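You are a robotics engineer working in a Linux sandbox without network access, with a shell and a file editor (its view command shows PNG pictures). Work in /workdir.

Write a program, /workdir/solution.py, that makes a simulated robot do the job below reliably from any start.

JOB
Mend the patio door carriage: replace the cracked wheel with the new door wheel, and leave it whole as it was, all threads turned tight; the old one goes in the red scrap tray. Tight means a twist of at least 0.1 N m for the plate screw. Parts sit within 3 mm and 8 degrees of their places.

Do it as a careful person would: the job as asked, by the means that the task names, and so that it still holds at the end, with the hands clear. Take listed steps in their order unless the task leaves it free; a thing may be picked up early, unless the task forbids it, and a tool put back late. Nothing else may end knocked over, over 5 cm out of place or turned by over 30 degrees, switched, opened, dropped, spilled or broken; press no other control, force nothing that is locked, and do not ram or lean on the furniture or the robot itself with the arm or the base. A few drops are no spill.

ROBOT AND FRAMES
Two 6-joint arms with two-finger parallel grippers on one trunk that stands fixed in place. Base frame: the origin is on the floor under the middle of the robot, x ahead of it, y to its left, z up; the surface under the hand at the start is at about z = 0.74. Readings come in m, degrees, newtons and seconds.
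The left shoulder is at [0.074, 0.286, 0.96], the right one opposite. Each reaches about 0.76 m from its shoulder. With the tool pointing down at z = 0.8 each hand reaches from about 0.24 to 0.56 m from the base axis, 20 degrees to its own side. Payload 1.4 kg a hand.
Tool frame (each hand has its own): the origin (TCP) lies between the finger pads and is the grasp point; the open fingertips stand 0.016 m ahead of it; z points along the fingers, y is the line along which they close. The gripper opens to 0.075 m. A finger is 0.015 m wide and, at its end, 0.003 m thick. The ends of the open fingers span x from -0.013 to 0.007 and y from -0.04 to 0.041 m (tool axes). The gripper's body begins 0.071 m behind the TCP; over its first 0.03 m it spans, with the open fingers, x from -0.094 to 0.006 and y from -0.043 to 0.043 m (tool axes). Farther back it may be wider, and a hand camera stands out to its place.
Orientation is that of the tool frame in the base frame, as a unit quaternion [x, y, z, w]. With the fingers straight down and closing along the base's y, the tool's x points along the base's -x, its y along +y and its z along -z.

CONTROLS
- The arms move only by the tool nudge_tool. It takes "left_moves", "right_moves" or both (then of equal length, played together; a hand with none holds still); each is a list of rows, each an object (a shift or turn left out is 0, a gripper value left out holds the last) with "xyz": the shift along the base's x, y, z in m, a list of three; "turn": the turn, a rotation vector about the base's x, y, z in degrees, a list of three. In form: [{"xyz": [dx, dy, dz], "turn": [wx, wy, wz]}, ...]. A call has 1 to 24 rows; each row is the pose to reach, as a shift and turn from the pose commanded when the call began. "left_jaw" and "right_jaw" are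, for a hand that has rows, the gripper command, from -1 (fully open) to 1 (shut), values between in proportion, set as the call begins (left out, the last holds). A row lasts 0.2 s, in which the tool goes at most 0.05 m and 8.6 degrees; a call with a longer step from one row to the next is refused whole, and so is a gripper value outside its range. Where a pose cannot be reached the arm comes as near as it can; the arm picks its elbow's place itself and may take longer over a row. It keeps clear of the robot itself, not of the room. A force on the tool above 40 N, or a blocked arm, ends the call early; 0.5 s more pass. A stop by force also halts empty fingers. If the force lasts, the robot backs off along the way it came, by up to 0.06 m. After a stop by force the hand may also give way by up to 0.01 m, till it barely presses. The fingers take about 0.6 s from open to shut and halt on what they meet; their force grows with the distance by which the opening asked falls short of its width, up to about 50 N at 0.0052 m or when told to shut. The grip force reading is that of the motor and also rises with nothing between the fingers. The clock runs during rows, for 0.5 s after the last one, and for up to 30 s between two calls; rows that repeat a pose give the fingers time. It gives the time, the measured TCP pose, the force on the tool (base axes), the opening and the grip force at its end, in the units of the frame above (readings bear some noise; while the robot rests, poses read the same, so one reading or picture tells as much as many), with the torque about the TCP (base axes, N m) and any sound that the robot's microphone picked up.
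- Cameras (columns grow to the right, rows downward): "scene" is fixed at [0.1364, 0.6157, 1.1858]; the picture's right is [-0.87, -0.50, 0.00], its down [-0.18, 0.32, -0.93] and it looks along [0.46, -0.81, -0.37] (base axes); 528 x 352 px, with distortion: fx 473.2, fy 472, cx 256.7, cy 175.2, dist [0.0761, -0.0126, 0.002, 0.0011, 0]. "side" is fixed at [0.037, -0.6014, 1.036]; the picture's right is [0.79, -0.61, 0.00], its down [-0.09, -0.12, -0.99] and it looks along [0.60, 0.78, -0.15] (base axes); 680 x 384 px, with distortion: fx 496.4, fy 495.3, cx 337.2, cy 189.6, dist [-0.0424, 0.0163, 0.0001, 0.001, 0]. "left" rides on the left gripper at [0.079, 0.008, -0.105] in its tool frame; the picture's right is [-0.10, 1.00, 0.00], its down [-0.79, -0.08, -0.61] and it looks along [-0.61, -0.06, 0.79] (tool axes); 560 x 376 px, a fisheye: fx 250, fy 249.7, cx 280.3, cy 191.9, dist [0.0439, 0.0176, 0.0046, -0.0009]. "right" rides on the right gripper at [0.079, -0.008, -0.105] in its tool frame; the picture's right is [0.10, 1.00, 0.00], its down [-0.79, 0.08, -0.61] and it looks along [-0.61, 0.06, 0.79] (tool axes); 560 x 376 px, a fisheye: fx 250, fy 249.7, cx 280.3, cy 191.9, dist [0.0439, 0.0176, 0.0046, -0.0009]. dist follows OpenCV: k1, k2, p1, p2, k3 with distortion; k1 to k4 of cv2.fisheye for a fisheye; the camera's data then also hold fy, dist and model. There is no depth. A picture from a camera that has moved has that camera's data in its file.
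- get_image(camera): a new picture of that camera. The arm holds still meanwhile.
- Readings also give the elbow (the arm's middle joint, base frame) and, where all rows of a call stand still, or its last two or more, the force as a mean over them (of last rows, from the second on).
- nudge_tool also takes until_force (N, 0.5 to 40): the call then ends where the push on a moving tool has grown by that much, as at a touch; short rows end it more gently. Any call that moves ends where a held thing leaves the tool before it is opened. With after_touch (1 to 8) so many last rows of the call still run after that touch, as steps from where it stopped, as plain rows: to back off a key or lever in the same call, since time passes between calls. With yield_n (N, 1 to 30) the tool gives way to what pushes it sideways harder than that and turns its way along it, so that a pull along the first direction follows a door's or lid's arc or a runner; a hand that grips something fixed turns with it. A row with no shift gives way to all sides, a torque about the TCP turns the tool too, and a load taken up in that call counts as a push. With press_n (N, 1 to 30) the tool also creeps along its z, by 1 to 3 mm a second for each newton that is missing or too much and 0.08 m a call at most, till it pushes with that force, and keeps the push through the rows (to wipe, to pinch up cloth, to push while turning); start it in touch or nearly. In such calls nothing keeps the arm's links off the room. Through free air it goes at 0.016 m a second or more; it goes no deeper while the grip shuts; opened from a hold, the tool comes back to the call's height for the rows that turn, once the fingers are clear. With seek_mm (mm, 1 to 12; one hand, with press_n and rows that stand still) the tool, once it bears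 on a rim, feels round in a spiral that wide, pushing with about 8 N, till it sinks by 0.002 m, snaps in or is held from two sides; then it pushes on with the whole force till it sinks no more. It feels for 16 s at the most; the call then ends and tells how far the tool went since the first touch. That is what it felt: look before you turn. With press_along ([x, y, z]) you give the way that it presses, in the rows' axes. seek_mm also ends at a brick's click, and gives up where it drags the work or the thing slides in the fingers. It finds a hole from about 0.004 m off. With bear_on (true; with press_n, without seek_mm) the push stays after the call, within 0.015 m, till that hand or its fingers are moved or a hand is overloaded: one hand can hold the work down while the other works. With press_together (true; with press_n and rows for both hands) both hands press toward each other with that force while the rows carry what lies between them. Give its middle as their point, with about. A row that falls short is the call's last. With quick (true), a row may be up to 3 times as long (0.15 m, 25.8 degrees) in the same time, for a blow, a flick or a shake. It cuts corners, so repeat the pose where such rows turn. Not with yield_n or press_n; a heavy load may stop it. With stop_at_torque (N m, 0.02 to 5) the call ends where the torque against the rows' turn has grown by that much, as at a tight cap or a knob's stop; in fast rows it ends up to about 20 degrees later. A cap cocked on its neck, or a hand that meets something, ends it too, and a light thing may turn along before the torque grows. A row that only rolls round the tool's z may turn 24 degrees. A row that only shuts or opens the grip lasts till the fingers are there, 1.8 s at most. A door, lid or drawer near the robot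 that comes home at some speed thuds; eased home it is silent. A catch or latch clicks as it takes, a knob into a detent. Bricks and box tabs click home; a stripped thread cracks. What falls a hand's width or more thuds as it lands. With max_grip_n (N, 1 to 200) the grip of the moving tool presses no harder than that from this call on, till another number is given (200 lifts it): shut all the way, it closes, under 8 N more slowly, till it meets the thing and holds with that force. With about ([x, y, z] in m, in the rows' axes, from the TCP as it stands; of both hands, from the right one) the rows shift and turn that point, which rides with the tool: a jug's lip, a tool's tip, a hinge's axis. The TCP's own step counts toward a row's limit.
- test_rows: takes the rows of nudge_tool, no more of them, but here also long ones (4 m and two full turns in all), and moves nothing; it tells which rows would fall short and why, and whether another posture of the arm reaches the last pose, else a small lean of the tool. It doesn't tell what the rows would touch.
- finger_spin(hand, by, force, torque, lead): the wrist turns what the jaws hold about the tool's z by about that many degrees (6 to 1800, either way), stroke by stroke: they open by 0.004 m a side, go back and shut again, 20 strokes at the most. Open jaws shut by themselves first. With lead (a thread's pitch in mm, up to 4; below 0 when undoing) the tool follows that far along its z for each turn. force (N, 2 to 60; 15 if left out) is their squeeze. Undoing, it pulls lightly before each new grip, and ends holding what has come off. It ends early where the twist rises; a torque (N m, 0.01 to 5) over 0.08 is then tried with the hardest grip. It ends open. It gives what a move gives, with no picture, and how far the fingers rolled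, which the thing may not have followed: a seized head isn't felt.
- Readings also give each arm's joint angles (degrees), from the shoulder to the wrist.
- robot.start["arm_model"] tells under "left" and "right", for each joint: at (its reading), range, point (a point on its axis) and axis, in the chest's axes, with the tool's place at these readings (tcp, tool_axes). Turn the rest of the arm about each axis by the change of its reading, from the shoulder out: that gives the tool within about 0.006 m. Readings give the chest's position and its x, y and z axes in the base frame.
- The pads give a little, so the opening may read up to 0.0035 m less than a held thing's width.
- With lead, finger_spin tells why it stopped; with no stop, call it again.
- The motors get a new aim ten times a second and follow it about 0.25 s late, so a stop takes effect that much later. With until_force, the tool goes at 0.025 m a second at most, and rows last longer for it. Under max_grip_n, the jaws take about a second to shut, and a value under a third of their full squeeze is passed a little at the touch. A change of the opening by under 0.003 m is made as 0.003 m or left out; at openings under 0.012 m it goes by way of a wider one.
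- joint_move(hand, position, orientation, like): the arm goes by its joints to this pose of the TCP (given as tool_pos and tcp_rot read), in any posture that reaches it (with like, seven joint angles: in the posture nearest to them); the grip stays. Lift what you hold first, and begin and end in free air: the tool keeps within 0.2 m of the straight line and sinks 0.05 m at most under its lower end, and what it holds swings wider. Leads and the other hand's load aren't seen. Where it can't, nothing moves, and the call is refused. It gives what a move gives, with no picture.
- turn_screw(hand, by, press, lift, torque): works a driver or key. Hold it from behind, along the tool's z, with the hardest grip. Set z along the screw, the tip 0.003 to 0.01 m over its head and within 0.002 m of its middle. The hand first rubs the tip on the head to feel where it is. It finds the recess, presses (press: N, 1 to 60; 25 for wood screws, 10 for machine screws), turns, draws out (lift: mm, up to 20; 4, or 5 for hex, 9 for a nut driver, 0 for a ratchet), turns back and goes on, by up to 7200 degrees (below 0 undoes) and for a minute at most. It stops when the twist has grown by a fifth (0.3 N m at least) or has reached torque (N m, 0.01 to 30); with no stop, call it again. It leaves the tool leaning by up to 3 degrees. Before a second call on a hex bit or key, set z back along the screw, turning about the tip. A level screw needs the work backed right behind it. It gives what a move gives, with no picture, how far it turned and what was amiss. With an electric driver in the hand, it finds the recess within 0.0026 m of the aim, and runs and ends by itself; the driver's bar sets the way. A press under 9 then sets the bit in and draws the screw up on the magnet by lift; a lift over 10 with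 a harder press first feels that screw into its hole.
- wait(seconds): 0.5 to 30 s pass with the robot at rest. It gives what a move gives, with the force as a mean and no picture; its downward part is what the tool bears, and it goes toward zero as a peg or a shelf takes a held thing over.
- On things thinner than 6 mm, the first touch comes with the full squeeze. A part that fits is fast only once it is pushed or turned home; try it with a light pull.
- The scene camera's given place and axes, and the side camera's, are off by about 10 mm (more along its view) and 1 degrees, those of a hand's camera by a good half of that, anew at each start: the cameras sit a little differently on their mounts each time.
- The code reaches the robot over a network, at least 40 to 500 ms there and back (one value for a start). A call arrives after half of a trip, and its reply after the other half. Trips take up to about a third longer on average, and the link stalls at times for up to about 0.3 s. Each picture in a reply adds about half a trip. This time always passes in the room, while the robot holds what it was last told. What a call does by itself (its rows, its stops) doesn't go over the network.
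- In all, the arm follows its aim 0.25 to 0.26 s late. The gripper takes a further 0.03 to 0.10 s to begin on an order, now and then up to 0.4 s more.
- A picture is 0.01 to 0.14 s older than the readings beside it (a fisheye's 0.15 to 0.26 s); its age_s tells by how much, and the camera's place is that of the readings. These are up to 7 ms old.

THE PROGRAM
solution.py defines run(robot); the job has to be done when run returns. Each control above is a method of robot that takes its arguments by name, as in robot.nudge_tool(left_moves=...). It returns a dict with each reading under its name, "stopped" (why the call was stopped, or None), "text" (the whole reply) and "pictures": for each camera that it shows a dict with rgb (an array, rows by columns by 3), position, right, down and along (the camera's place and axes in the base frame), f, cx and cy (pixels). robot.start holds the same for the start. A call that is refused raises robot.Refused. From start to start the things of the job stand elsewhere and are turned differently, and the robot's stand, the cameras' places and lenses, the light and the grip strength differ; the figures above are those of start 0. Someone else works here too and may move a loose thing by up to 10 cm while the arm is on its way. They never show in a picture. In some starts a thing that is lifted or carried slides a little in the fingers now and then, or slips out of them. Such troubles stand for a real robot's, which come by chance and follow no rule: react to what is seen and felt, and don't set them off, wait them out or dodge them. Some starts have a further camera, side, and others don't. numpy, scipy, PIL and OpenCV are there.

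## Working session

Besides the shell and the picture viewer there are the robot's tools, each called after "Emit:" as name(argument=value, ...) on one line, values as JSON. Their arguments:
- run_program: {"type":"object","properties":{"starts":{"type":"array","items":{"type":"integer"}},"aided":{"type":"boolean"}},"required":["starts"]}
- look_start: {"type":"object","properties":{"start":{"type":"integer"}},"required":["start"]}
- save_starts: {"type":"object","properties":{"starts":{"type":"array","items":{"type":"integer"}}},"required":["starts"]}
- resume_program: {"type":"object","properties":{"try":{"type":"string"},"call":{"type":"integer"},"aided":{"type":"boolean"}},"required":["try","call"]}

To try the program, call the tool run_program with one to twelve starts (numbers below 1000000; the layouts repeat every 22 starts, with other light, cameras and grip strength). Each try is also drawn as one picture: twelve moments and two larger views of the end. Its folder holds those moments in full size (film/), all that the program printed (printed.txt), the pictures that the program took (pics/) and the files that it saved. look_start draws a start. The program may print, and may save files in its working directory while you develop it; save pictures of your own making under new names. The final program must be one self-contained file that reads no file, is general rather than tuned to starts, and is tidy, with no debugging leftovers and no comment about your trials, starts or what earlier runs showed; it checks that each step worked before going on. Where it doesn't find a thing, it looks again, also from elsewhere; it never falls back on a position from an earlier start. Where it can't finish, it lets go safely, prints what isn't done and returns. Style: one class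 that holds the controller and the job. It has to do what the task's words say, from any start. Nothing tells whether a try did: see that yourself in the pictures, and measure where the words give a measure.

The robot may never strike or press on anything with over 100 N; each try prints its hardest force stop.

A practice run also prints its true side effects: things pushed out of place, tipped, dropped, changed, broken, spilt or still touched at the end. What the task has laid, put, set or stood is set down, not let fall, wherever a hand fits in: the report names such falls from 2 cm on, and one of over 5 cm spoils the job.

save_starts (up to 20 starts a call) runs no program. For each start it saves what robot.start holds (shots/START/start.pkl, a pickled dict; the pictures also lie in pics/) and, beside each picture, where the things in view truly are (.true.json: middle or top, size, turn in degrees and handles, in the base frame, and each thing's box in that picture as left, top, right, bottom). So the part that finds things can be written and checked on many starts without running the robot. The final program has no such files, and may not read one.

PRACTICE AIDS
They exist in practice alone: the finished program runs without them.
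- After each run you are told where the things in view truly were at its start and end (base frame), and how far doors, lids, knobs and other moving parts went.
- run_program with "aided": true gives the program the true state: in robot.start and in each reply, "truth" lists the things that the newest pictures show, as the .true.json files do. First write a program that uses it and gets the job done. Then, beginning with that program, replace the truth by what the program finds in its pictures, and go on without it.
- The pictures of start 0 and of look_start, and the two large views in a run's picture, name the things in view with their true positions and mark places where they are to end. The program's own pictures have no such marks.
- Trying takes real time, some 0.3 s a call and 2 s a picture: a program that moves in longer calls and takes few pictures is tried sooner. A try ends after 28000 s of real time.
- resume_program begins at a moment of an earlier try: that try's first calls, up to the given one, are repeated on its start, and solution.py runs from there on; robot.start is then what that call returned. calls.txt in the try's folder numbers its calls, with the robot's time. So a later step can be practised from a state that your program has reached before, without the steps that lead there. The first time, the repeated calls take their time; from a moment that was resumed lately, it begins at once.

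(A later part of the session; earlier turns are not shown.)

```bash
cd /workdir && cat src/e_control.py
```

```text
# ---------------------------------------------------------------- the controller and the job

HANDS = {"left": 1, "right": -1}
OPEN = 0.075
STIFFNESS = np.array([80.0, 80, 80, 10, 10, 10])
SWINGS = np.linspace(1, 0, 11) * (-1) ** np.arange(11)
WIGGLE = np.array([0.6, 0.7, -1.0, 1.2, 1.2, 1.5]) * DEG
# What is learnt about each arm: joint zeros, shift and turn of its foot, sag per joint, the camera's seat
# on the gripper, and a passing rest that fades as the arm moves on.
ZEROS, FOOT, SAG, SEAT, REST = slice(0, 6), slice(6, 12), slice(12, 16), slice(16, 22), slice(22, 28)
REST_DOUBT = spread(0.8, 0.2)
FIRST_DOUBT = np.diag(np.concatenate([
    (np.array([1.2, 1.2, 1.2, 2.5, 2.5, 3.5]) * DEG) ** 2, np.diag(spread((35, 35, 12), (0.8, 0.8, 3))),
    (np.array([0.12, 0.15, 0.5, 0.5]) * DEG) ** 2, np.diag(spread(5, 0.4)), np.diag(REST_DOUBT)]))
# High poses from which the bench is searched: x, y to the hand's own side, z, yaw to the other side, and pitch.
LOOKOUTS = [(0.36, 0.13, 1.04, 0, 26), (0.36, 0.0, 1.03, 15, 26), (0.35, 0.32, 1.04, 15, 22),
            (0.3, 0.15, 0.99, 0, 8), (0.3, 0.0, 0.99, 45, 14), (0.3, 0.33, 1.0, -20, 8),
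            (0.45, 0.12, 1.02, 5, 29), (0.42, 0.0, 1.0, 25, 30), (0.42, 0.34, 1.04, -10, 28)]
# Close poses from which the carriage is inspected: place in its frame, yaw and pitch.
CLOSE_LOOKS = [((-0.05, -0.02, 0.12), 40, 10), ((-0.06, -0.02, 0.13), -10, 35)]
# Ways to hold a thing, as hand and pitch, the best first: for fitting a part, for merely moving it,
# for standing a fallen driver up, and for merely moving that.
FINE_WAYS = [("right", pitch) for pitch in (10, 16, 22, 28)]
ALL_WAYS = [(hand, pitch) for pitch in (14, 24, 32, 35, 38, 41, 44, 50, 56) for hand in ("right", "left")]
RIGHTING_WAYS = [("right", pitch) for pitch in (54, 48, 60, 66)]
LYING_WAYS = [(hand, pitch) for pitch in (90, -90, 105, 75, -75, 120, -120, 60, -60, 130, 138, 144, 150)
              for hand in ("right", "left")]
# The room wanted round the hand beyond a cushion, from ample to scant. Plans are made without the last.
MARGINS = (5 * MM, 1 * MM, -2 * MM, -5 * MM)
# Where a part that doesn't drop over its pin is tried in turn.
SEARCH = np.array([(0, 0), (-1.5, 0), (1.5, 0), (0, -1.8), (0, 1.8), (-3, 0), (-2, -2), (-2, 2), (2, 2), (2, -2)]) * MM
UNDO, TIGHTEN = 1, -1
NOWHERE = standing((2, 0, 0))


def pinch(name, pitch):
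    """The tool's pose in a thing's frame, at a pitch in degrees: low on both sides of a part, or on the driver's handle.

    A pitch below 0 takes the handle with the hand rolled over.
    """
    if name == "driver":
        return hand_pose((-0.006, 0, 0.164), np.pi * (pitch < 0), pitch * DEG)
    tips = (-0.005 * np.cos(2 * pitch * DEG), 0, KINDS[name]["tips"] * (2 if pitch > 30 and "wheel" in name else 1))
    return hand_pose(tips, 0, pitch * DEG) @ pose((-0.0055, 0, -0.016))


def bar_pinch(way, back):
    """The tool's pose, in the driver's frame, with one finger on the bar's end and the other on the handle."""
    slant = pose(rotvec=(0, 0, way * 18 * DEG))
    return hand_pose((0, 0.008, 0.1042), -90 * DEG, 100 * DEG) @ slant @ pose((0, 0, -back))


class Trouble(Exception):
    """A step went wrong; another go may mend it. lost names a thing that has to be found anew."""

    def __init__(self, what, lost=None):
        super().__init__(what)
        self.lost = lost


class Unfinished(Exception):
    """A step could not be done."""


class CarriageMender:
    def __init__(self, robot):
        self.robot = robot
        self.arms = {hand: make_arm(robot.start, hand) for hand in HANDS}
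        self.state, self.angles, self.things = {}, {}, {}
        self.note(robot.start)
        self.sent = {hand: self.reading(hand) for hand in HANDS}
        self.bias = {hand: np.zeros(6) for hand in HANDS}
        self.load = {hand: 0.0 for hand in HANDS}
        self.mount = {hand: inv(self.arms[hand]["tool"]) @ make_view(robot.start["pictures"][hand])["read"]
                      for hand in HANDS}
        self.learnt = {hand: np.zeros(len(FIRST_DOUBT)) for hand in HANDS}
        self.doubt = {hand: FIRST_DOUBT.copy() for hand in HANDS}
        self.last_angles = {hand: self.arms[hand]["home"] for hand in HANDS}
        self.bare = np.zeros(bench_grid(0, 0.01).shape[:2], bool)
        self.used_spots, self.pin, self.bar = [], None, None
        self.screw_rise, self.screw_order = [0.0, 0.0], [0, 1]

    # ------------------------------------------------------------ where the hands truly are

    def reading(self, hand):
        return pose(self.state[hand + "_tool_pos"], Rotation.from_quat(self.state[hand + "_tcp_rot"]).as_rotvec())

    def width(self, hand):
        return self.state[hand + "_width"]

    def true_tool(self, hand, angles, learnt=None):
        """The tool's true pose at these joint readings."""
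        learnt = self.learnt[hand] if learnt is None else learnt
        arm = self.arms[hand]
        tool, jacobian, points = forward(arm, angles)
        weights = ((2, points[1:3].mean(0), 1.4), (3, points[2:4].mean(0), 1.0), (4, points[3], 0.4),
                   (6, apply(tool, (-0.04, 0, -0.12)), 1.0), (6, tool[:3, 3], self.load[hand] / 9.8))
        torques = np.zeros(6)
        for count, centre, mass in weights:
            lever = centre - points[:count]
            torques[:count] += 9.8 * mass * (lever[:, 0] * jacobian[4, :count] - lever[:, 1] * jacobian[3, :count])
        bent = angles + learnt[ZEROS]
        bent[1:5] += learnt[SAG] * (torques[1:5] - (9, 4.5, 0, 0))
        return moved(twist(learnt[FOOT], arm["points"][0]) @ forward(arm, bent)[0], learnt[REST])

    def seat(self, hand, learnt=None):
        """The camera's true pose in the tool's frame."""
        return moved(self.mount[hand], (self.learnt[hand] if learnt is None else learnt)[SEAT])

    def tool(self, hand):
        return self.true_tool(hand, self.angles[hand])

    def posture(self, hand, goal):
        """The joint readings at which the tool truly stands at the goal, or as near as it can."""
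        wanted, angles = goal, None
        for _ in range(5):
            angles = solve(self.arms[hand], wanted, angles)
            wanted = moved(forward(self.arms[hand], angles)[0], gap(goal, self.true_tool(hand, angles)))
        return angles

    def room(self, hand, *goals):
        """The least room that the joints have left at these poses, in degrees; below 0 if one is out of reach."""
        postures = [self.posture(hand, goal) for goal in goals]
        return min(joint_room(self.arms[hand], angles) - norm(gap(goal, self.true_tool(hand, angles))) / MM
                   for goal, angles in zip(goals, postures))

    def bearing(self, hand, at):
        """The direction in which a place lies from the hand's shoulder."""
        away = at[:3, 3] - self.arms[hand]["points"][0]
        return np.arctan2(away[1], away[0])

    def too_far(self, hand, goal):
        return self.posture(hand, goal)[2] < BENT + 2 * DEG

    def learn(self, hand, slopes, expected, step, doubt):
        """Takes in a measured twist that depends, by these slopes, on what is learnt."""
        gain = self.doubt[hand] @ slopes.T @ np.linalg.inv(expected)
        self.learnt[hand] = self.learnt[hand] + gain @ step
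        self.doubt[hand] = self.doubt[hand] - gain @ (expected - doubt) @ gain.T

    # ------------------------------------------------------------ where the things are
    # A thing's pose "at" is given in the frame of what carries it, "by": a hand, another thing, or None.

    def add(self, name, at, by=None):
        self.things[name] = dict(KINDS[name], at=at, by=by, way=None)

    def frame(self, by):
        return np.eye(4) if by is None else self.tool(by) if by in HANDS else self.where(by)

    def where(self, name):
        return self.frame(self.things[name]["by"]) @ self.things[name]["at"]

    def put(self, name, at, by):
        """Notes that a thing stands at this pose of the base frame, and what carries it."""
        self.things[name].update(at=inv(self.frame(by)) @ at, by=by)

    def held(self, hand):
        return next((name for name, thing in self.things.items() if thing["by"] == hand), None)

    def family(self, name):
        """A thing and all that rides on it."""
        return [name] + [each for child, thing in self.things.items() if thing["by"] == name
                         for each in self.family(child)]

    def whole_shape(self, name):
        back = inv(self.where(name))
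        return [piece for each in self.family(name) for piece in placed(self.things[each]["shape"], back @ self.where(each))]

    # ------------------------------------------------------------ seeing

    def snap(self, hand):
        """A view from the hand's camera at rest, posed by what is learnt so far."""
        for _ in range(3):
            view = make_view(self.robot.get_image(camera=hand)["pictures"][hand])
            read = view["read"] @ inv(self.mount[hand])
            if norm(gap(read, self.reading(hand))[:3]) < 2.5 * MM:
                break
            self.pause(0.5)
        self.angles[hand] = solve(self.arms[hand], read, self.angles[hand], 0)
        view["hand"], view["angles"] = hand, self.angles[hand]
        view["grippers"] = [(gripper_solids(round(self.width(each) / MM)), inv(self.tool(hand)) @ self.tool(each),
                             (1.5 if each == hand else 10) * MM) for each in HANDS]
        keep = np.exp(-norm(view["angles"] - self.last_angles[hand]) / (40 * DEG) - 0.05)
        fade = np.ones(len(FIRST_DOUBT))
        fade[REST] = keep
        self.learnt[hand] = self.learnt[hand] * fade
        self.doubt[hand] = self.doubt[hand] * np.outer(fade, fade)
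        self.doubt[hand][REST, REST] += (1 - keep ** 2) * REST_DOUBT
        self.last_angles[hand] = view["angles"]
        self.pose_view(view)
        log_view(self, view)
        return view

    def pose_view(self, view, but=None):
        """Sets the view's pose, and lets the grippers and all known things, but one and its riders, screen it."""
        view["tool"] = self.true_tool(view["hand"], view["angles"])
        view["pose"] = view["tool"] @ self.seat(view["hand"])
        view["screens"] = [(shape, view["tool"] @ at, margin) for shape, at, margin in view["grippers"]]
        view["screens"] += [(thing["shape"], self.where(name), -0.25 * MM) for name, thing in self.things.items()
                            if name not in (self.family(but) if but else ())]

    def view_slopes(self, view, pivot):
        """How a thing seems to move in the view, as a twist about the pivot, with what is learnt."""
        hand, slopes, here = view["hand"], [], pose(pivot)
        for nudge in 1e-6 * np.eye(len(FIRST_DOUBT)):
            learnt = self.learnt[hand] + nudge
            camera = self.true_tool(hand, view["angles"], learnt) @ self.seat(hand, learnt)
            slopes.append(gap(camera @ inv(view["pose"]) @ here, here) / -1e-6)
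        return np.array(slopes).T

    def find_seat(self, view, hand):
        """Learns how the camera sits on its gripper from the outline of the fingers."""
        own = dict(view, pose=self.seat(hand), screens=[])
        slopes = -np.eye(len(FIRST_DOUBT))[SEAT]
        expected = slopes @ self.doubt[hand] @ slopes.T
        found = search([own], finger_outline(self.width(hand)), np.eye(4), expected, own["pose"][:3, 3], 4000, 8)
        log("seat", hand, round(found["share"], 2), fmt(found["step"]))
        if found["share"] > 0.55:
            self.learn(hand, slopes, expected, found["step"], found["doubt"])
        return found["share"] > 0.55

    def sight(self, view, name, own_doubt=None, near=None):
        """Finds a thing where it is thought to be, or near another pose, and tells whether it is there.

        What the thing's own doubt doesn't account for corrects the view and what is learnt about the arm.
        """
        hand, at, shape = view["hand"], self.where(name), self.whole_shape(name)
        self.pose_view(view, name)
        pivot = at[:3, 3]
        slopes = self.view_slopes(view, pivot)
        own_doubt = np.zeros((6, 6)) if own_doubt is None else own_doubt
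        expected = slopes @ self.doubt[hand] @ slopes.T + own_doubt
        found = fit([view], shape, at, expected, pivot, None if near is None else gap(near, at), (3, 2.5, 2, 1.5, 1.5))
        if near is None and (found["share"] < 0.6 or np.trace(expected[:3, :3]) > (3 * MM) ** 2):
            found = max(found, search([view], shape, at, expected * 2, pivot), key=lambda each: each["share"])
        good = found["share"] > 0.42 and found["count"] > (15 if own_doubt.any() else 40)
        log("sight", hand, name, round(found["share"], 2), int(found["count"]), fmt(found["step"]), round(found["surprise"], 1))
        if good:
            if found["step"] @ np.linalg.solve(expected, found["step"]) > 30 and not own_doubt.any():
                jump = np.linalg.solve(slopes[:, REST], found["step"])
                self.doubt[hand][REST, REST] += np.outer(jump, jump) + REST_DOUBT
                expected = slopes @ self.doubt[hand] @ slopes.T
            found = fit([view], shape, at, expected / 3, pivot, found["step"], (1.5, 1.5))
            self.learn(hand, slopes, expected, found["step"], found["doubt"] * 3)
            self.put(name, moved(at, own_doubt @ np.linalg.solve(expected, found["step"])), self.things[name]["by"])
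        self.pose_view(view)
        return good

    def refine(self, views, name, doubt, pivot=None, widen=(1,)):
        """Finds a thing in views whose poses are trusted, and tells whether it is there."""
        at, shape, best = self.where(name), self.whole_shape(name), None
        for view in views:
            self.pose_view(view, name)
        for factor in widen:
            found = search(views, shape, at, doubt * factor ** 2, pivot, 500 * factor)
            best = found if best is None or found["share"] > best["share"] + 0.08 else best
            if best["share"] > 0.65:
                break
        good = best["share"] > 0.42 and best["count"] > 15
        log("refine", name, len(views), round(best["share"], 2), int(best["count"]), fmt(best["step"]), factor)
        if good:
            self.put(name, best["at"], self.things[name]["by"])
        return good

    def look(self, hand):
        """A view that is set right by the carriage, as far as it shows that."""
        view = self.snap(hand)
        if self.edges_shown(view, "stand") > 90:
            self.sight(view, "stand")
        return view

    def edges_shown(self, view, name):
        """How many of a thing's edge points the view ought to show."""
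        self.pose_view(view, name)
        return len(visible_edges(view, self.whole_shape(name), self.where(name))[0])

    def find_body(self, view):
        """The carriage has a little play in its stand."""
        self.pose_view(view, "body")
        found = fit([view], self.whole_shape("body"), self.where("body"), spread((0.5, 0.5, 0.01), (0.01, 0.01, 0.2)),
                    reaches=(2, 1.5, 1.5))
        log("body", round(found["share"], 2), int(found["count"]), fmt(gap(found["at"], self.where("stand"))))
        if found["share"] > 0.42 and found["count"] > 40 and norm(gap(found["at"], self.where("stand"))[:3]) < 2.5 * MM:
            self.put("body", found["at"], "stand")
        self.pose_view(view)

    def find_held(self, view):
        """Finds how a thing sits in the hand whose camera took the view: it can slide and turn between the pads."""
        name = self.held(view["hand"])
        self.pose_view(view)
        axes = np.kron(np.eye(2), view["tool"][:3, :3])
        doubt = axes @ spread((1.2, 0.5, 1.0), (0.3, 1.0, 0.4)) @ axes.T
        return self.refine([view], name, doubt, view["tool"][:3, 3], (1, 5))

    def spot(self, views, name):
        """Searches the views for a thing. Returns the pose at which it seems to stand, or None.

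        A thing that may lie at any height has to show in all of the views at once.
        """
        kind, shape, best, most = KINDS[name], self.whole_shape(name), None, 0.0
        for view in views:
            self.pose_view(view, name)
        for view in views:
            some = views if len(kind["levels"]) > 1 else [view]
            places = [guess for level in kind["levels"] for guess in guesses(view, kind, level)]
            for guess, lie in product(places, kind["lies"]):
                found = search(some, shape, guess @ lie, kind["rough"], guess[:3, 3])
                whole = sum(len(visible_edges(dict(each, screens=[]), shape, found["at"])[0]) for each in some)
                merit = found["share"] * np.sqrt(found["count"] / max(1, whole)) * found["count"] / (found["count"] + 15)
                log("spot", name, round(found["share"], 2), int(found["count"]), round(merit, 2), found["at"][:3, 3], round(heading(found["at"]) / DEG))
                if found["share"] > 0.55 and merit > max(most, 0.3):
                    best, most = found["at"], merit
            if most > 0.55:
                break
        return best

    def lookouts(self, hand):
        """Goes from one look-out to the next."""
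        self.make_way(hand)
        for x, y, z, yaw, pitch in LOOKOUTS:
            self.travel(hand, hand_pose((x, y * HANDS[hand], z), -yaw * HANDS[hand] * DEG, pitch * DEG))
            yield

    def find(self, name, hand="right", views=()):
        """Finds a thing anywhere on the bench: in the given views, or else from the look-outs."""
        looks = (self.look(hand) for _ in self.lookouts(hand))
        count = 3 if name == "driver" else 1
        for some in chain([views], iter(lambda: list(islice(looks, count)), [])):
            seems = self.spot(some, name)
            if seems is not None:
                self.put(name, seems if name == "driver" else upright(seems, BENCH), None)
                return
        raise Unfinished(f"the {name} is nowhere to be seen")

    def inspect(self):
        """Close views of the carriage from two sides."""
        self.make_way("right")
        views = []
        for xyz, yaw, pitch in CLOSE_LOOKS:
            self.travel("right", self.within_reach("right", self.where("stand") @ hand_pose(xyz, yaw * DEG, pitch * DEG)))
            views.append(self.look("right"))
        return views

    def home(self, name):
        """A part's seat in the carriage's frame."""
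        return pose((*((0, 0) if name == "plate" else self.pin), SEATS[name]))

    def find_on_carriage(self, name):
        """Tells whether a part has come to rest on its seat, or anywhere else on the carriage."""
        views, shape, seat = self.inspect(), KINDS[name]["shape"], self.where("body") @ self.home(name)
        for view in views:
            self.pose_view(view, name)
        twins = [self.where(each) for each, thing in self.things.items() if each != name and thing["shape"] is shape]
        fits = [search(views, shape, seat, spread(1.5, 1.5))]
        fits += [search(views, shape, guess, spread((8, 8, 12), (9, 9, 6)))
                 for view in views for guess in guesses(view, KINDS[name], 0.025)]
        log("on carriage", [(round(each["share"], 2), int(each["count"]), fmt(gap(each["at"], seat))) for each in fits])
        fits = [each for each in fits if each["share"] > 0.5 and each["count"] > 20
                and all(norm(gap(each["at"], twin)[:3]) > 0.008 for twin in twins)]
        if not fits:
            return False
        at = max(fits, key=lambda each: each["share"] * np.sqrt(each["count"]))["at"]
        if norm(gap(at, seat)[:3]) < 2 * MM:
            self.put(name, seat, "body")
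        else:
            self.put(name, at, "stand" if at[2, 3] > BENCH + 0.006 else None)
        return True

    def find_in_block(self):
        """Tells whether the driver has dropped back into its hole."""
        self.travel("right", self.in_block(back=0.13) @ self.driver_grip())
        handle = apply(self.in_block(), [(0, 0, z) for z in np.linspace(0.12, 0.21, 10)])
        there = colours(self.look("right"), handle)["deep blue"].mean() > 0.25
        if there:
            self.put("driver", self.in_block(), "block")
        return there

    def find_again(self, name):
        """Finds a thing that was moved or has fallen, beginning with where it may have got caught."""
        below = np.array([(*self.where(name)[:2, 3], BENCH)])
        near = {each: distance(below, KINDS[each]["shape"], self.where(each))[0] < 0.06 for each in ("stand", "block")}
        self.put(name, NOWHERE, None)
        if name == "driver":
            self.note_bar(None)
        if not (name in SEATS and near["stand"] and self.find_on_carriage(name)
                or name == "driver" and near["block"] and self.find_in_block()):
            self.find(name, "left" if self.held("left") else "right")

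    # ------------------------------------------------------------ moving

    def note(self, reply):
        """Takes in a reply. The joint readings tell a tool's turn better than its own reading does."""
        self.state = reply
        for hand, arm in self.arms.items():
            angles = np.radians(reply[hand + "_joint angles"])[arm["used"]]
            tool, jacobian, _ = forward(arm, angles)
            error = gap(self.reading(hand), tool) * (1, 1, 1, 0.25, 0.25, 0.25)
            self.angles[hand] = angles + np.linalg.solve(jacobian.T @ jacobian + 1e-6 * np.eye(6), jacobian.T @ error)

    def pause(self, seconds):
        self.note(self.robot.wait(seconds=seconds))

    def command(self, hand, angles):
        """The pose to ask for so that the soft joints come to these angles under their load."""
        give = forward(self.arms[hand], angles)[1][2] / STIFFNESS
        return forward(self.arms[hand], angles + self.bias[hand] + self.load[hand] * give)[0]

    def play(self, hand, poses, **options):
        """Sends poses, one a row, and leaves out those just out of reach. Returns why the arm stopped early, or None."""
        skip = 0
        while poses:
            steps = [gap(each, self.sent[hand]) for each in poses[:24]]
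            if norm(steps[0][:3]) > 0.05 or norm(steps[0][3:]) > 8.5 * DEG:
                return "out of reach"
            rows = [{"xyz": step[:3].tolist(), "turn": np.degrees(step[3:]).tolist()} for step in steps]
            self.note(self.robot.nudge_tool(**{hand + "_moves": rows}, **options))
            short = re.search(r"out of reach.*?row (\d+)", self.state["text"])
            self.sent[hand] = self.command(hand, self.angles[hand]) if short else poses[len(rows) - 1]
            poses = poses[max(int(short[1]), 1) + skip if short else len(rows):]
            skip = 2 * skip + 1 if short else 0
            log_play(self, hand, rows, options)
            if self.state["stopped"]:
                self.sent = {each: self.reading(each) for each in HANDS}
                return self.state["stopped"]
        return None

    def move(self, hand, *goals, stride=0.035, load=None, wiggle=0.0):
        """Takes the tool along straight lines through true poses, and returns the joint angles that it aimed at.

        load is the weight that the hand is to bear from now on; below 0 it presses down. A wiggle shakes every
        joint less and less at the end, so that friction leaves none of them off its aim.
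        """
        self.load[hand] = self.load[hand] if load is None else load
        rows = [self.sent[hand]]
        for goal in goals:
            angles = self.posture(hand, goal)
            start, step = rows[-1], gap(self.command(hand, angles), rows[-1])
            count = int(np.ceil(1.3 * max(norm(step[:3]) / stride, norm(step[3:]) / (6 * DEG), 1e-6)))
            parts = np.arange(1, count + 1) / count
            rows += [moved(start, step * part) for part in parts - 0.3 * np.sin(2 * np.pi * parts) / (2 * np.pi)]
        rows += [self.command(hand, angles + wiggle * WIGGLE * part) for part in SWINGS] if wiggle else []
        stopped = self.play(hand, rows[1:] + rows[-1:])
        name = self.held(hand)
        if name and self.width(hand) < KINDS[name]["width"] - 8 * MM:
            self.release(hand, None)
            raise Trouble(f"the {name} slipped out of the fingers", name)
        if stopped:
            raise Trouble(f"the arm stopped early: {stopped}")
        return angles

    def settle(self, hand, *goals, wiggle=0.8):
        """Moves in free air and comes to rest as exactly as it can."""
        angles = self.move(hand, *goals, wiggle=wiggle)
        there = self.command(hand, self.angles[hand])
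        if norm(gap(there, self.sent[hand])[:3]) > 0.014:
            self.sent[hand] = there
        else:
            self.bias[hand] = self.bias[hand] + 0.5 * (angles - self.angles[hand]).clip(-2 * DEG, 2 * DEG)

    def align(self, hand, goal, point=(0, 0, 0), within=0.7 * MM):
        """Settles the tool till a point of it is, seen from above, where the goal has it. Tells whether it had to move."""
        for count in range(7):
            miss = norm((apply(self.tool(hand), point) - apply(goal, point)) * (1, 1, 0.4))
            log("   align", np.round((apply(self.tool(hand), point) - apply(goal, point)) / MM, 1))
            if miss < within + max(0, count - 3) * 0.8 * MM:
                return count > 0
            self.settle(hand, goal)
        raise Trouble("the hand doesn't get to its place")

    def sink(self, hand, goal, stride=0.006, point=(0, 0, 0)):
        """Goes down to a goal without shaking, and makes up for what friction holds a point of the tool back."""
        aim, offset = goal, pose(point)
        for _ in range(3):
            self.move(hand, aim, stride=stride)
            lag = gap(goal @ offset, self.tool(hand) @ offset)
            log("   sink", fmt(lag))
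            if lag[2] > -MM or norm(gap(aim @ offset, goal @ offset)[:3]) > 6 * MM:
                break
            aim = moved(aim @ offset, 0.7 * lag) @ inv(offset)
        return aim

    def clearance(self, hand, goal, width, but=None):
        """How far the hand, its forearm and its load would stay from the bench and all things but one."""
        points, wants = gripper_points(round(width / MM))
        wrist = apply(goal, (-0.044, 0, -0.24))
        forearm = wrist + np.arange(0, 0.25, 0.03)[:, None] * unit(self.arms[hand]["points"][1] - wrist)
        points, wants = np.vstack([apply(goal, points), forearm]), np.append(wants, np.full(len(forearm), 0.05))
        name = self.held(hand)
        if name and name != but:
            load = apply(goal @ self.things[name]["at"], outer_points(self.things[name]["shape"]))
            points, wants = np.vstack([points, load]), np.append(wants, np.zeros(len(load)))
        gaps = [distance(points, thing["shape"], self.where(each)) for each, thing in self.things.items()
                if each not in (name, but)]
        return (np.min(gaps + [points[:, 2] - BENCH], 0) - wants).min()

    def within_reach(self, hand, goal):
        """The goal, drawn toward the shoulder if the arm is too short for it."""
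        inward = unit((self.arms[hand]["points"][0] - goal[:3, 3]) * (1, 1, 0))
        for _ in range(12):
            if not self.too_far(hand, goal):
                break
            goal = pose(0.008 * inward) @ goal
        return goal

    def crossing(self, hand, start, goal):
        """Poses from one to another: just these two if the joints allow a straight line, else as the joints take it."""
        step = gap(goal, start)
        if norm(step[3:]) < 20 * DEG or self.room(hand, *(moved(start, step * part) for part in (0.25, 0.5, 0.75))) > 0:
            return [start, goal]
        postures = np.linspace(self.posture(hand, start), self.posture(hand, goal), 5)
        return [start] + [self.true_tool(hand, angles) for angles in postures[1:-1]] + [goal]

    def travel(self, hand, goal, exactly=False):
        """Goes up, across and down to the goal, as low as what is in the way allows."""
        here, routes = self.tool(hand), []
        for lift in (0, 0.02, 0.04, 0.07, 0.1, 0.14, 0.19, 0.25):
            top = min(max(here[2, 3], goal[2, 3]) + lift, 1.1)
            route = self.crossing(hand, *(self.within_reach(hand, raised(end, top - end[2, 3])) for end in (here, goal)))
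            least = min(self.clearance(hand, moved(a, gap(b, a) * part), self.width(hand)) for a, b in zip(route, route[1:])
                        for part in np.linspace(0, 1, 3 + int(norm(gap(b, a)[:3]) / 0.02)))
            routes.append((least, route + [goal]))
            if least > 0.014:
                break
        least, route = max(routes, key=lambda each: each[0])
        log("travel", hand, goal[:3, 3], "lift", lift, "least", round(least / MM), len(route))
        route = [end for end, after in zip(route, route[1:]) if min(norm(gap(end, each)) for each in (here, after)) > MM]
        (self.settle if exactly else self.move)(hand, *route, goal)

    def make_way(self, hand):
        """Parks the other hand to its own side."""
        other = next(each for each in HANDS if each != hand)
        rest = hand_pose((0.29, 0.34 * HANDS[other], 1.03), -15 * DEG * HANDS[other], 15 * DEG)
        if norm(gap(rest, self.tool(other))[:3]) > 0.06:
            self.travel(other, rest)

    def grip(self, hand, width, force=200):
        """Sets the jaws to an opening, or with 0 shuts them with this force. Returns the opening."""
        rows = [self.sent[hand]] * (3 if width else 7)
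        self.play(hand, rows, max_grip_n=force, **{hand + "_jaw": float(1 - 2 * min(width, OPEN) / OPEN)})
        return self.width(hand)

    def release(self, hand, by, spare=0.014):
        """Opens the hand. What it held is carried by something else from now on."""
        name = self.held(hand)
        self.put(name, self.where(name), by)
        self.things[name]["way"] = None
        self.load[hand] = 0.0
        self.grip(hand, KINDS[name]["width"] + spare)
```

```bash
cd /workdir && sed -n 278,342p src/f_job.py; cat src/d_shapes.py
```

```text
        return self.where("block") @ pose((-back, 0, height))

    def driver_grip(self):
        """The grip with the least pitch at which the arm reaches both the block and the screws with ease."""
        places = [self.in_block(), self.in_block(BLOCK_TOP), self.over_screw(0, 0.06), self.over_screw(1, 0.06)]
        rooms = {pitch: self.room("right", *(at @ pinch("driver", pitch) for at in places)) for pitch in range(28, 57, 2)}
        pitch = max(rooms, key=lambda each: min(rooms[each], 4))
        if rooms[pitch] < -3:
            raise Unfinished("the driver is out of reach")
        return pinch("driver", pitch)

    def wield(self, at):
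        """The tool's pose for the held driver at this pose, or leaning toward the robot if the arm is too short."""
        for lean in range(13):
            goal = at @ pose(rotvec=(0, -lean * DEG, 0)) @ inv(self.things["driver"]["at"])
            if not self.too_far("right", goal):
                break
        return goal

    def note_bar(self, way):
        self.bar, self.things["driver"]["shape"] = way, driver_shape(way)

    def see_driver(self, back, up):
        """Looks at the driver in its block, from this far behind and above the grip. The bar's red end marks its front."""
        driver = self.things["driver"]
        self.travel("right", self.in_block(BLOCK_FLOOR + up, back) @ self.driver_grip(), exactly=True)
        view = self.look("right")
        if not self.sight(view, "block", ON_BENCH):
            raise Trouble("the block is not where it was", "block")
        if not self.refine([view], "driver", spread((1, 1, 0.3), (0.7, 0.7, 3)), widen=(1, 3)):
            raise Trouble("the driver is not seen in its block", "driver")
        turns, ends = turned(0, 90, 180, -90), [[(side * x, 0, 0.101) for x in (0.017, 0.02, 0.024)] for side in (-1, 1)]
        shown = [colours(view, apply(self.where("driver") @ turn, ends)) for turn in turns]
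        merits = [each["red"][0].mean() + each["green"][1].mean() for each in shown]
        log("faces", np.round(merits, 2))
        driver["at"] = driver["at"] @ turns[np.argmax(merits + np.array([0.25, 0, 0, 0]))]

    def turn_driver(self):
        """Turns the driver in its block by one stroke toward the way that the block faces."""
        driver, middle = self.things["driver"], self.bearing("right", self.where("block"))

        def goal(yaw, pitch):
            return standing(self.where("driver")[:3, 3], middle + yaw) @ pinch("driver", pitch)

        wanted = -heading(driver["at"])
        slack = 10 * DEG * np.sign(wanted)
        faces = wrap(heading(self.where("driver")) - middle + slack, 90 * DEG) - slack
        start, end = np.clip([faces, faces + wanted], -45 * DEG, 45 * DEG)
        pitch = max(range(36, 91, 6), key=lambda each: min(self.room("right", goal(start, each), goal(end, each)), 4))
        log("turn driver", np.degrees([wanted, faces, start, end]), pitch)
        self.travel("right", goal(start, pitch) @ pose((0, 0, -0.06)), exactly=True)
        if not self.sight(self.look("right"), "driver"):
            raise Trouble("the driver is not seen in its block")
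        self.settle("right", goal(start, pitch), wiggle=0.6)
        self.grip("right", 0, 15)
        self.move("right", *(goal(yaw, pitch) for yaw in np.linspace(start, end, 7)))
        self.grip("right", OPEN)
        self.move("right", goal(end, pitch) @ pose((0, 0, -0.06)))
        driver["at"] = standing((0, 0, BLOCK_FLOOR), end - faces - wanted)

    def take_driver(self):
        if self.held("right") == "driver" and not self.things["driver"]["way"]:
            return
        self.stow_driver()
        self.see_driver(0.055, 0.02)


# ---------------------------------------------------------------- the things, measured in m
# Each frame lies under its thing's middle. The carriage's has y along the plate and the wheels toward -x.

BENCH = 0.74
PINS = [(-0.006, y) for y in (-0.04, 0.04)]
SCREWS = [(0.0, y) for y in (-0.094, 0.094)]
WHEEL_SEAT, SPACER_SEAT, PLATE_SEAT, PIN_TOP = 0.0157, 0.0315, 0.0382, 0.045
HEAD_TOP, RECESS, THREAD = 0.05, 0.0027, 0.004
BLOCK_TOP, BLOCK_FLOOR, TRAY_FLOOR, BAR_TRAVEL = 0.07, 0.006, 0.004, 0.005

STAND = box(-0.044, 0.042, -0.1279, 0.1279, 0, 0.0069) + box(-0.0319, 0.0295, -0.1141, 0.1141, 0.0069, 0.0137)
STAND += [piece for x in (-0.0371, 0.035) for y in (-0.1211, 0.1211)
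          for piece in disc(x, y, 0.0069, 0.009, 0.0025, "t", 8)]
STAND += box(0.08, 0.1106, -0.1001, -0.0199, 0, 0.0128)
BODY = [piece for ends in ((-0.1053, -0.0831), (0.0831, 0.1053))
        for piece in box(-0.0231, 0.0231, *ends, 0.0137, 0.0379, "ts")]
BODY += box(0.0192, 0.0231, -0.0831, 0.0831, 0.0137, 0.037, "t") + [circle(*xy, 0.0379, 0.0029, 10) for xy in SCREWS]
BODY += [piece for xy in PINS for piece in disc(*xy, 0.0137, 0.0428, 0.006, "s")]
PLATE = box(-0.0231, 0.0231, -0.1052, 0.1052, 0, 0.0066, "tb") + [circle(*xy, 0.0066, 0.0063) for xy in PINS]
PLATE += box(-0.0056, 0.0056, -0.0245, 0.0245, 0.0066, 0.018, "tb")
PLATE += [piece for xy in SCREWS for piece in disc(*xy, 0.0066, 0.016, 0.0055, "")]
WHEEL = disc(0, 0, 0.0012, 0.0148, 0.022, "tb", 40) + [circle(0, 0, 0.0148, 0.006, 14)]
SPACER = disc(0, 0, 0, 0.0058, 0.012, "tb", 32)
BLOCK = box(-0.035, 0.035, -0.0525, 0.0525, 0, BLOCK_TOP) + [circle(0, 0, BLOCK_TOP, 0.0054, 14)]
TRAY = box(-0.048, 0.048, -0.06, 0.06, 0, 0.027)[1:] + box(-0.048, 0.048, -0.06, 0.06, 0, TRAY_FLOOR, "")
TRAY += [box(*wall, 0, 0.027, "")[0] for wall in ((-0.048, -0.044, -0.06, 0.06), (0.044, 0.048, -0.06, 0.06),
                                                  (-0.048, 0.048, -0.06, -0.056), (-0.048, 0.048, 0.056, 0.06))]
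BOARD = [(-0.05, -0.21, 0.002), (-0.05, 0.21, 0.002), (0.1, 0.21, 0.265), (0.1, -0.21, 0.265)]
LEAFLET = outline(BOARD, step=8 * MM) + [solid(BOARD + [(0.14, y, 0) for y in (-0.21, 0.21)])]


def driver_shape(bar=None):
    """The driver with its tip at the origin. Where it is known which way the bar is set, that and the pads show too."""
    corners = [disc(x, y, 0.118, 0.22, 0.006, "s", step=5 * MM) for x in (-0.015, 0.015) for y in (-0.015, 0.015)]
    out = [corner[1] for corner in corners] + [solid(np.vstack([corner[0]["corners"] for corner in corners]))]
    for side in (-1, 1):
        out += [line((side * 0.0195, -0.012, z), (side * 0.0195, 0.012, z)) for z in (0.1135, 0.2193)]
        out += [line((-0.012, side * 0.0195, z), (0.012, side * 0.0195, z)) for z in (0.1135, 0.2193)]
    out += disc(0, 0, 0.0944, 0.1135, 0.0142, "bs", 30) + disc(0, 0, 0.0866, 0.0944, 0.0142, "bs", 14, foot=0.007)
    out += disc(0, 0, 0.007, 0.0866, 0.003, "s") + disc(0, 0, 0, 0.007, 0.0029, "s", step=2 * MM, foot=0.0007)
    if bar is not None:
        shift = bar * BAR_TRAVEL
        out += box(shift - 0.0254, shift + 0.0254, -0.004, 0.004, 0.0984, 0.1067, step=3 * MM, trim=0.5 * MM)
        for y in (-0.0213, 0.0213):
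            out += outline([(x, y, z) for x, z, _ in rectangle(-0.013, 0.013, 0.1263, 0.1903, 0)])
    return out


def turned(*yaws):
    return [standing((0, 0, 0), yaw * DEG) for yaw in yaws]


# The driver on its side, with the handle over the origin.
LYING = pose((0.166, 0, 0.021), (0, -90 * DEG, 0)) @ turned(180)[0]
ON_BENCH = spread((5, 5, 0.01), (0.01, 0.01, 4))

# How each kind of thing looks from above: its colour, the height where that shows, its half sizes or radius,
# the ways and heights at which it may lie under that outline, and how rough a first guess and a later one are.
# For what gets carried: its width between the fingers, the height of their tips, the squeeze and its weight in N.
USUAL = {"lies": turned(0), "levels": (0,), "rough": spread((7, 7, 2), (0.5, 0.5, 6)), "doubt": ON_BENCH}
KINDS = {
    "stand": {"shape": STAND, "colour": "blue", "top": 0.01, "half": (0.043, 0.128),
              "rough": spread((12, 12, 15), (3, 3, 5))},
    "body": {"shape": BODY},
    "block": {"shape": BLOCK, "colour": "yellow", "top": 0.05, "half": (0.04, 0.055),
              "lies": turned(*range(-60, 91, 30))},
    "tray": {"shape": TRAY, "colour": "red", "top": 0.016, "half": (0.05, 0.062), "lies": turned(*range(-60, 91, 30))},
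    "leaflet": {"shape": LEAFLET, "colour": "white", "top": 0.0, "half": (0.05, 0.22),
                "rough": spread((7, 28, 2), (0.5, 0.5, 6))},
    "driver": {"shape": driver_shape(), "colour": "deep blue", "top": 0.03, "half": (0.028, 0.057),
               "lies": [turn @ LYING for turn in turned(90, -90)], "levels": (0, 0.025), "rough": spread(9, (9, 9, 7)),
               "doubt": spread(4, 2.5), "width": 0.042, "squeeze": 200, "weight": 3.1},
    "plate": {"shape": PLATE, "colour": "white", "top": 0.006, "half": (0.023, 0.105),
              "width": 0.051, "tips": 0.008, "squeeze": 40, "weight": 2.7},
    "new wheel": {"shape": WHEEL, "colour": "white", "top": 0.012, "half": (0.023,),
                  "width": 0.043, "tips": 0.003, "squeeze": 25, "weight": 0.2},
    "cracked wheel": {"shape": WHEEL, "colour": "yellow", "top": 0.012, "half": (0.023,),
                      "width": 0.043, "tips": 0.003, "squeeze": 25, "weight": 0.2},
    "spacer": {"shape": SPACER, "colour": "yellow", "top": 0.005, "half": (0.013,),
               "width": 0.023, "tips": 0.001, "squeeze": 20, "weight": 0.1},
    "good wheel": {"shape": WHEEL},
    "other spacer": {"shape": SPACER},
}
KINDS = {name: {**USUAL, **kind} for name, kind in KINDS.items()}
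SEATS = {"cracked wheel": WHEEL_SEAT, "new wheel": WHEEL_SEAT, "spacer": SPACER_SEAT, "plate": PLATE_SEAT}


def finger_outline(width):
    """The edges of both fingers that their own camera sees, in the tool's frame."""
    back = np.array([(5.25, 3.3, 15), (5.3, 4.6, 8), (5.5, 6.45, -4), (5.65, 9.45, -16), (5.8, 15.35, -30),
                     (6.0, 20.2, -42), (6.1, 24.9, -54)]) * MM
    face = np.array([(-3.3, 0, 15.5), (-12.8, 0.33, 8), (-22.8, 0.52, -4), (-33.1, 1.35, -15)]) * MM
    tip = np.array([(5.25, 0.4, 16), (5.25, 2.6, 16)]) * MM
    out = []
    for side in (-1, 1):
        for corners, step in ((back, 2 * MM), (face, 3 * MM), (tip, 0.4 * MM)):
            corners = (corners + (0, width / 2, 0)) * (1, side, 1)
            out += [line(a, b, step, 0) for a, b in zip(corners, corners[1:])]
    return out


@lru_cache(maxsize=None)
def gripper_solids(millimetres):
    """The gripper's fingers, at an opening of so many mm, and its body, in the tool's frame."""
    sections = np.array([(-4, 3.4, 16), (-14, 4.6, 8), (-34, 9.5, -16), (-66, 22, -46), (-94, 26, -66)]) * MM
    out = [solid([(x, side * (millimetres * MM / 2 + y), z) for far, thick, z in pair
                  for x in (far, 0.006) for y in (0, thick)])
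           for side in (-1, 1) for pair in zip(sections, sections[1:])]
    return out + box(-0.09, 0.008, -0.05, 0.05, -0.09, -0.06, "") + box(-0.075, -0.013, -0.03, 0.03, -0.25, -0.09, "")


CAMERA = box(0.075, 0.1, -0.02, 0.02, -0.128, -0.103, "") + box(0, 0.075, -0.004, 0.004, -0.125, -0.115, "")


@lru_cache(maxsize=None)
def gripper_points(millimetres):
    """Points all over the gripper and its camera, and how much room each of them wants."""
    points = outer_points(gripper_solids(millimetres) + CAMERA)
    return points, np.minimum(0.08 * (0.016 - points[:, 2]), 0.008)


# ---------------------------------------------------------------- colours, and first guesses of where things are

CELL = 4 * MM


def bench_grid(height, cell=CELL):
    axes = np.arange(0.2, 0.85, cell), np.arange(-0.6, 0.4, cell), [BENCH + height]
    return np.stack(np.meshgrid(*axes, indexing="ij"), -1)[:, :, 0]


def colours(view, points):
    """How much, from 0 to 1, the view shows each colour at these points. The bench is taken to be grey."""
    if "grey" not in view:
        spots = bench_grid(0, 0.02)[2:-8, 7:-7]
        spots = spots[in_sight(view, spots)]
        view["grey"] = np.median(sample(view["image"], project(view, spots)), 0) if len(spots) > 40 else 110
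    r, g, b = np.moveaxis(np.log((sample(view["image"], project(view, points)) + 8) / (view["grey"] + 8)), -1, 0)
    signs = {"blue": b - r - 0.28, "deep blue": b - r - 1.1, "red": r - g - 0.55, "green": g - np.maximum(r, b) - 0.25,
             "yellow": np.minimum(r - b - 0.32, 0.55 - r + g), "white": np.minimum(g - 0.3, 0.32 - np.abs(r - b)),
             "grey": np.minimum(0.2 - np.abs(r - b), 0.7 - np.abs(g))}
    return {name: (0.5 + 5 * sign).clip(0, 1) for name, sign in signs.items()}


def guesses(view, kind, level=0.0):
    """The upright poses at which the view shows most of the kind's colour, with little of it round about."""
    grid = bench_grid(level + kind["top"])
    seen = in_sight(view, grid).astype(np.float32)
    colour = (colours(view, grid)[kind["colour"]] * seen).astype(np.float32)
    reach = int(norm(np.array(kind["half"])) / CELL) + 6
    x, y = np.mgrid[-reach:reach + 1, -reach:reach + 1] * CELL
    yaws = np.arange(-90, 90, 10) * DEG if len(kind["half"]) == 2 else [0.0]
    scores = []
    for yaw in yaws:
        along = np.abs([x * np.cos(yaw) + y * np.sin(yaw), y * np.cos(yaw) - x * np.sin(yaw)])
        beyond = (np.array([np.hypot(x, y)] if len(yaws) == 1 else along).T - kind["half"]).max(-1).T
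        shares = []
        for zone in (beyond < 0, (beyond > 0.004) & (beyond < 0.02)):
            zone = (zone / zone.sum()).astype(np.float32)
            sums = [cv2.filter2D(layer, -1, zone, borderType=cv2.BORDER_CONSTANT) for layer in (colour, seen)]
            shares.append(sums[0] / np.maximum(sums[1], 0.7))
        scores.append(shares[0] - shares[1])
    best, out = np.max(scores, 0), []
    while len(out) < 3 and best.max() > 0.12:
        i, j = np.unravel_index(best.argmax(), best.shape)
        out.append(standing((*grid[i, j, :2], BENCH + level), yaws[np.argmax([score[i, j] for score in scores])]))
        best[norm(grid - grid[i, j]) < 1.5 * min(kind["half"])] = 0
    return out
```

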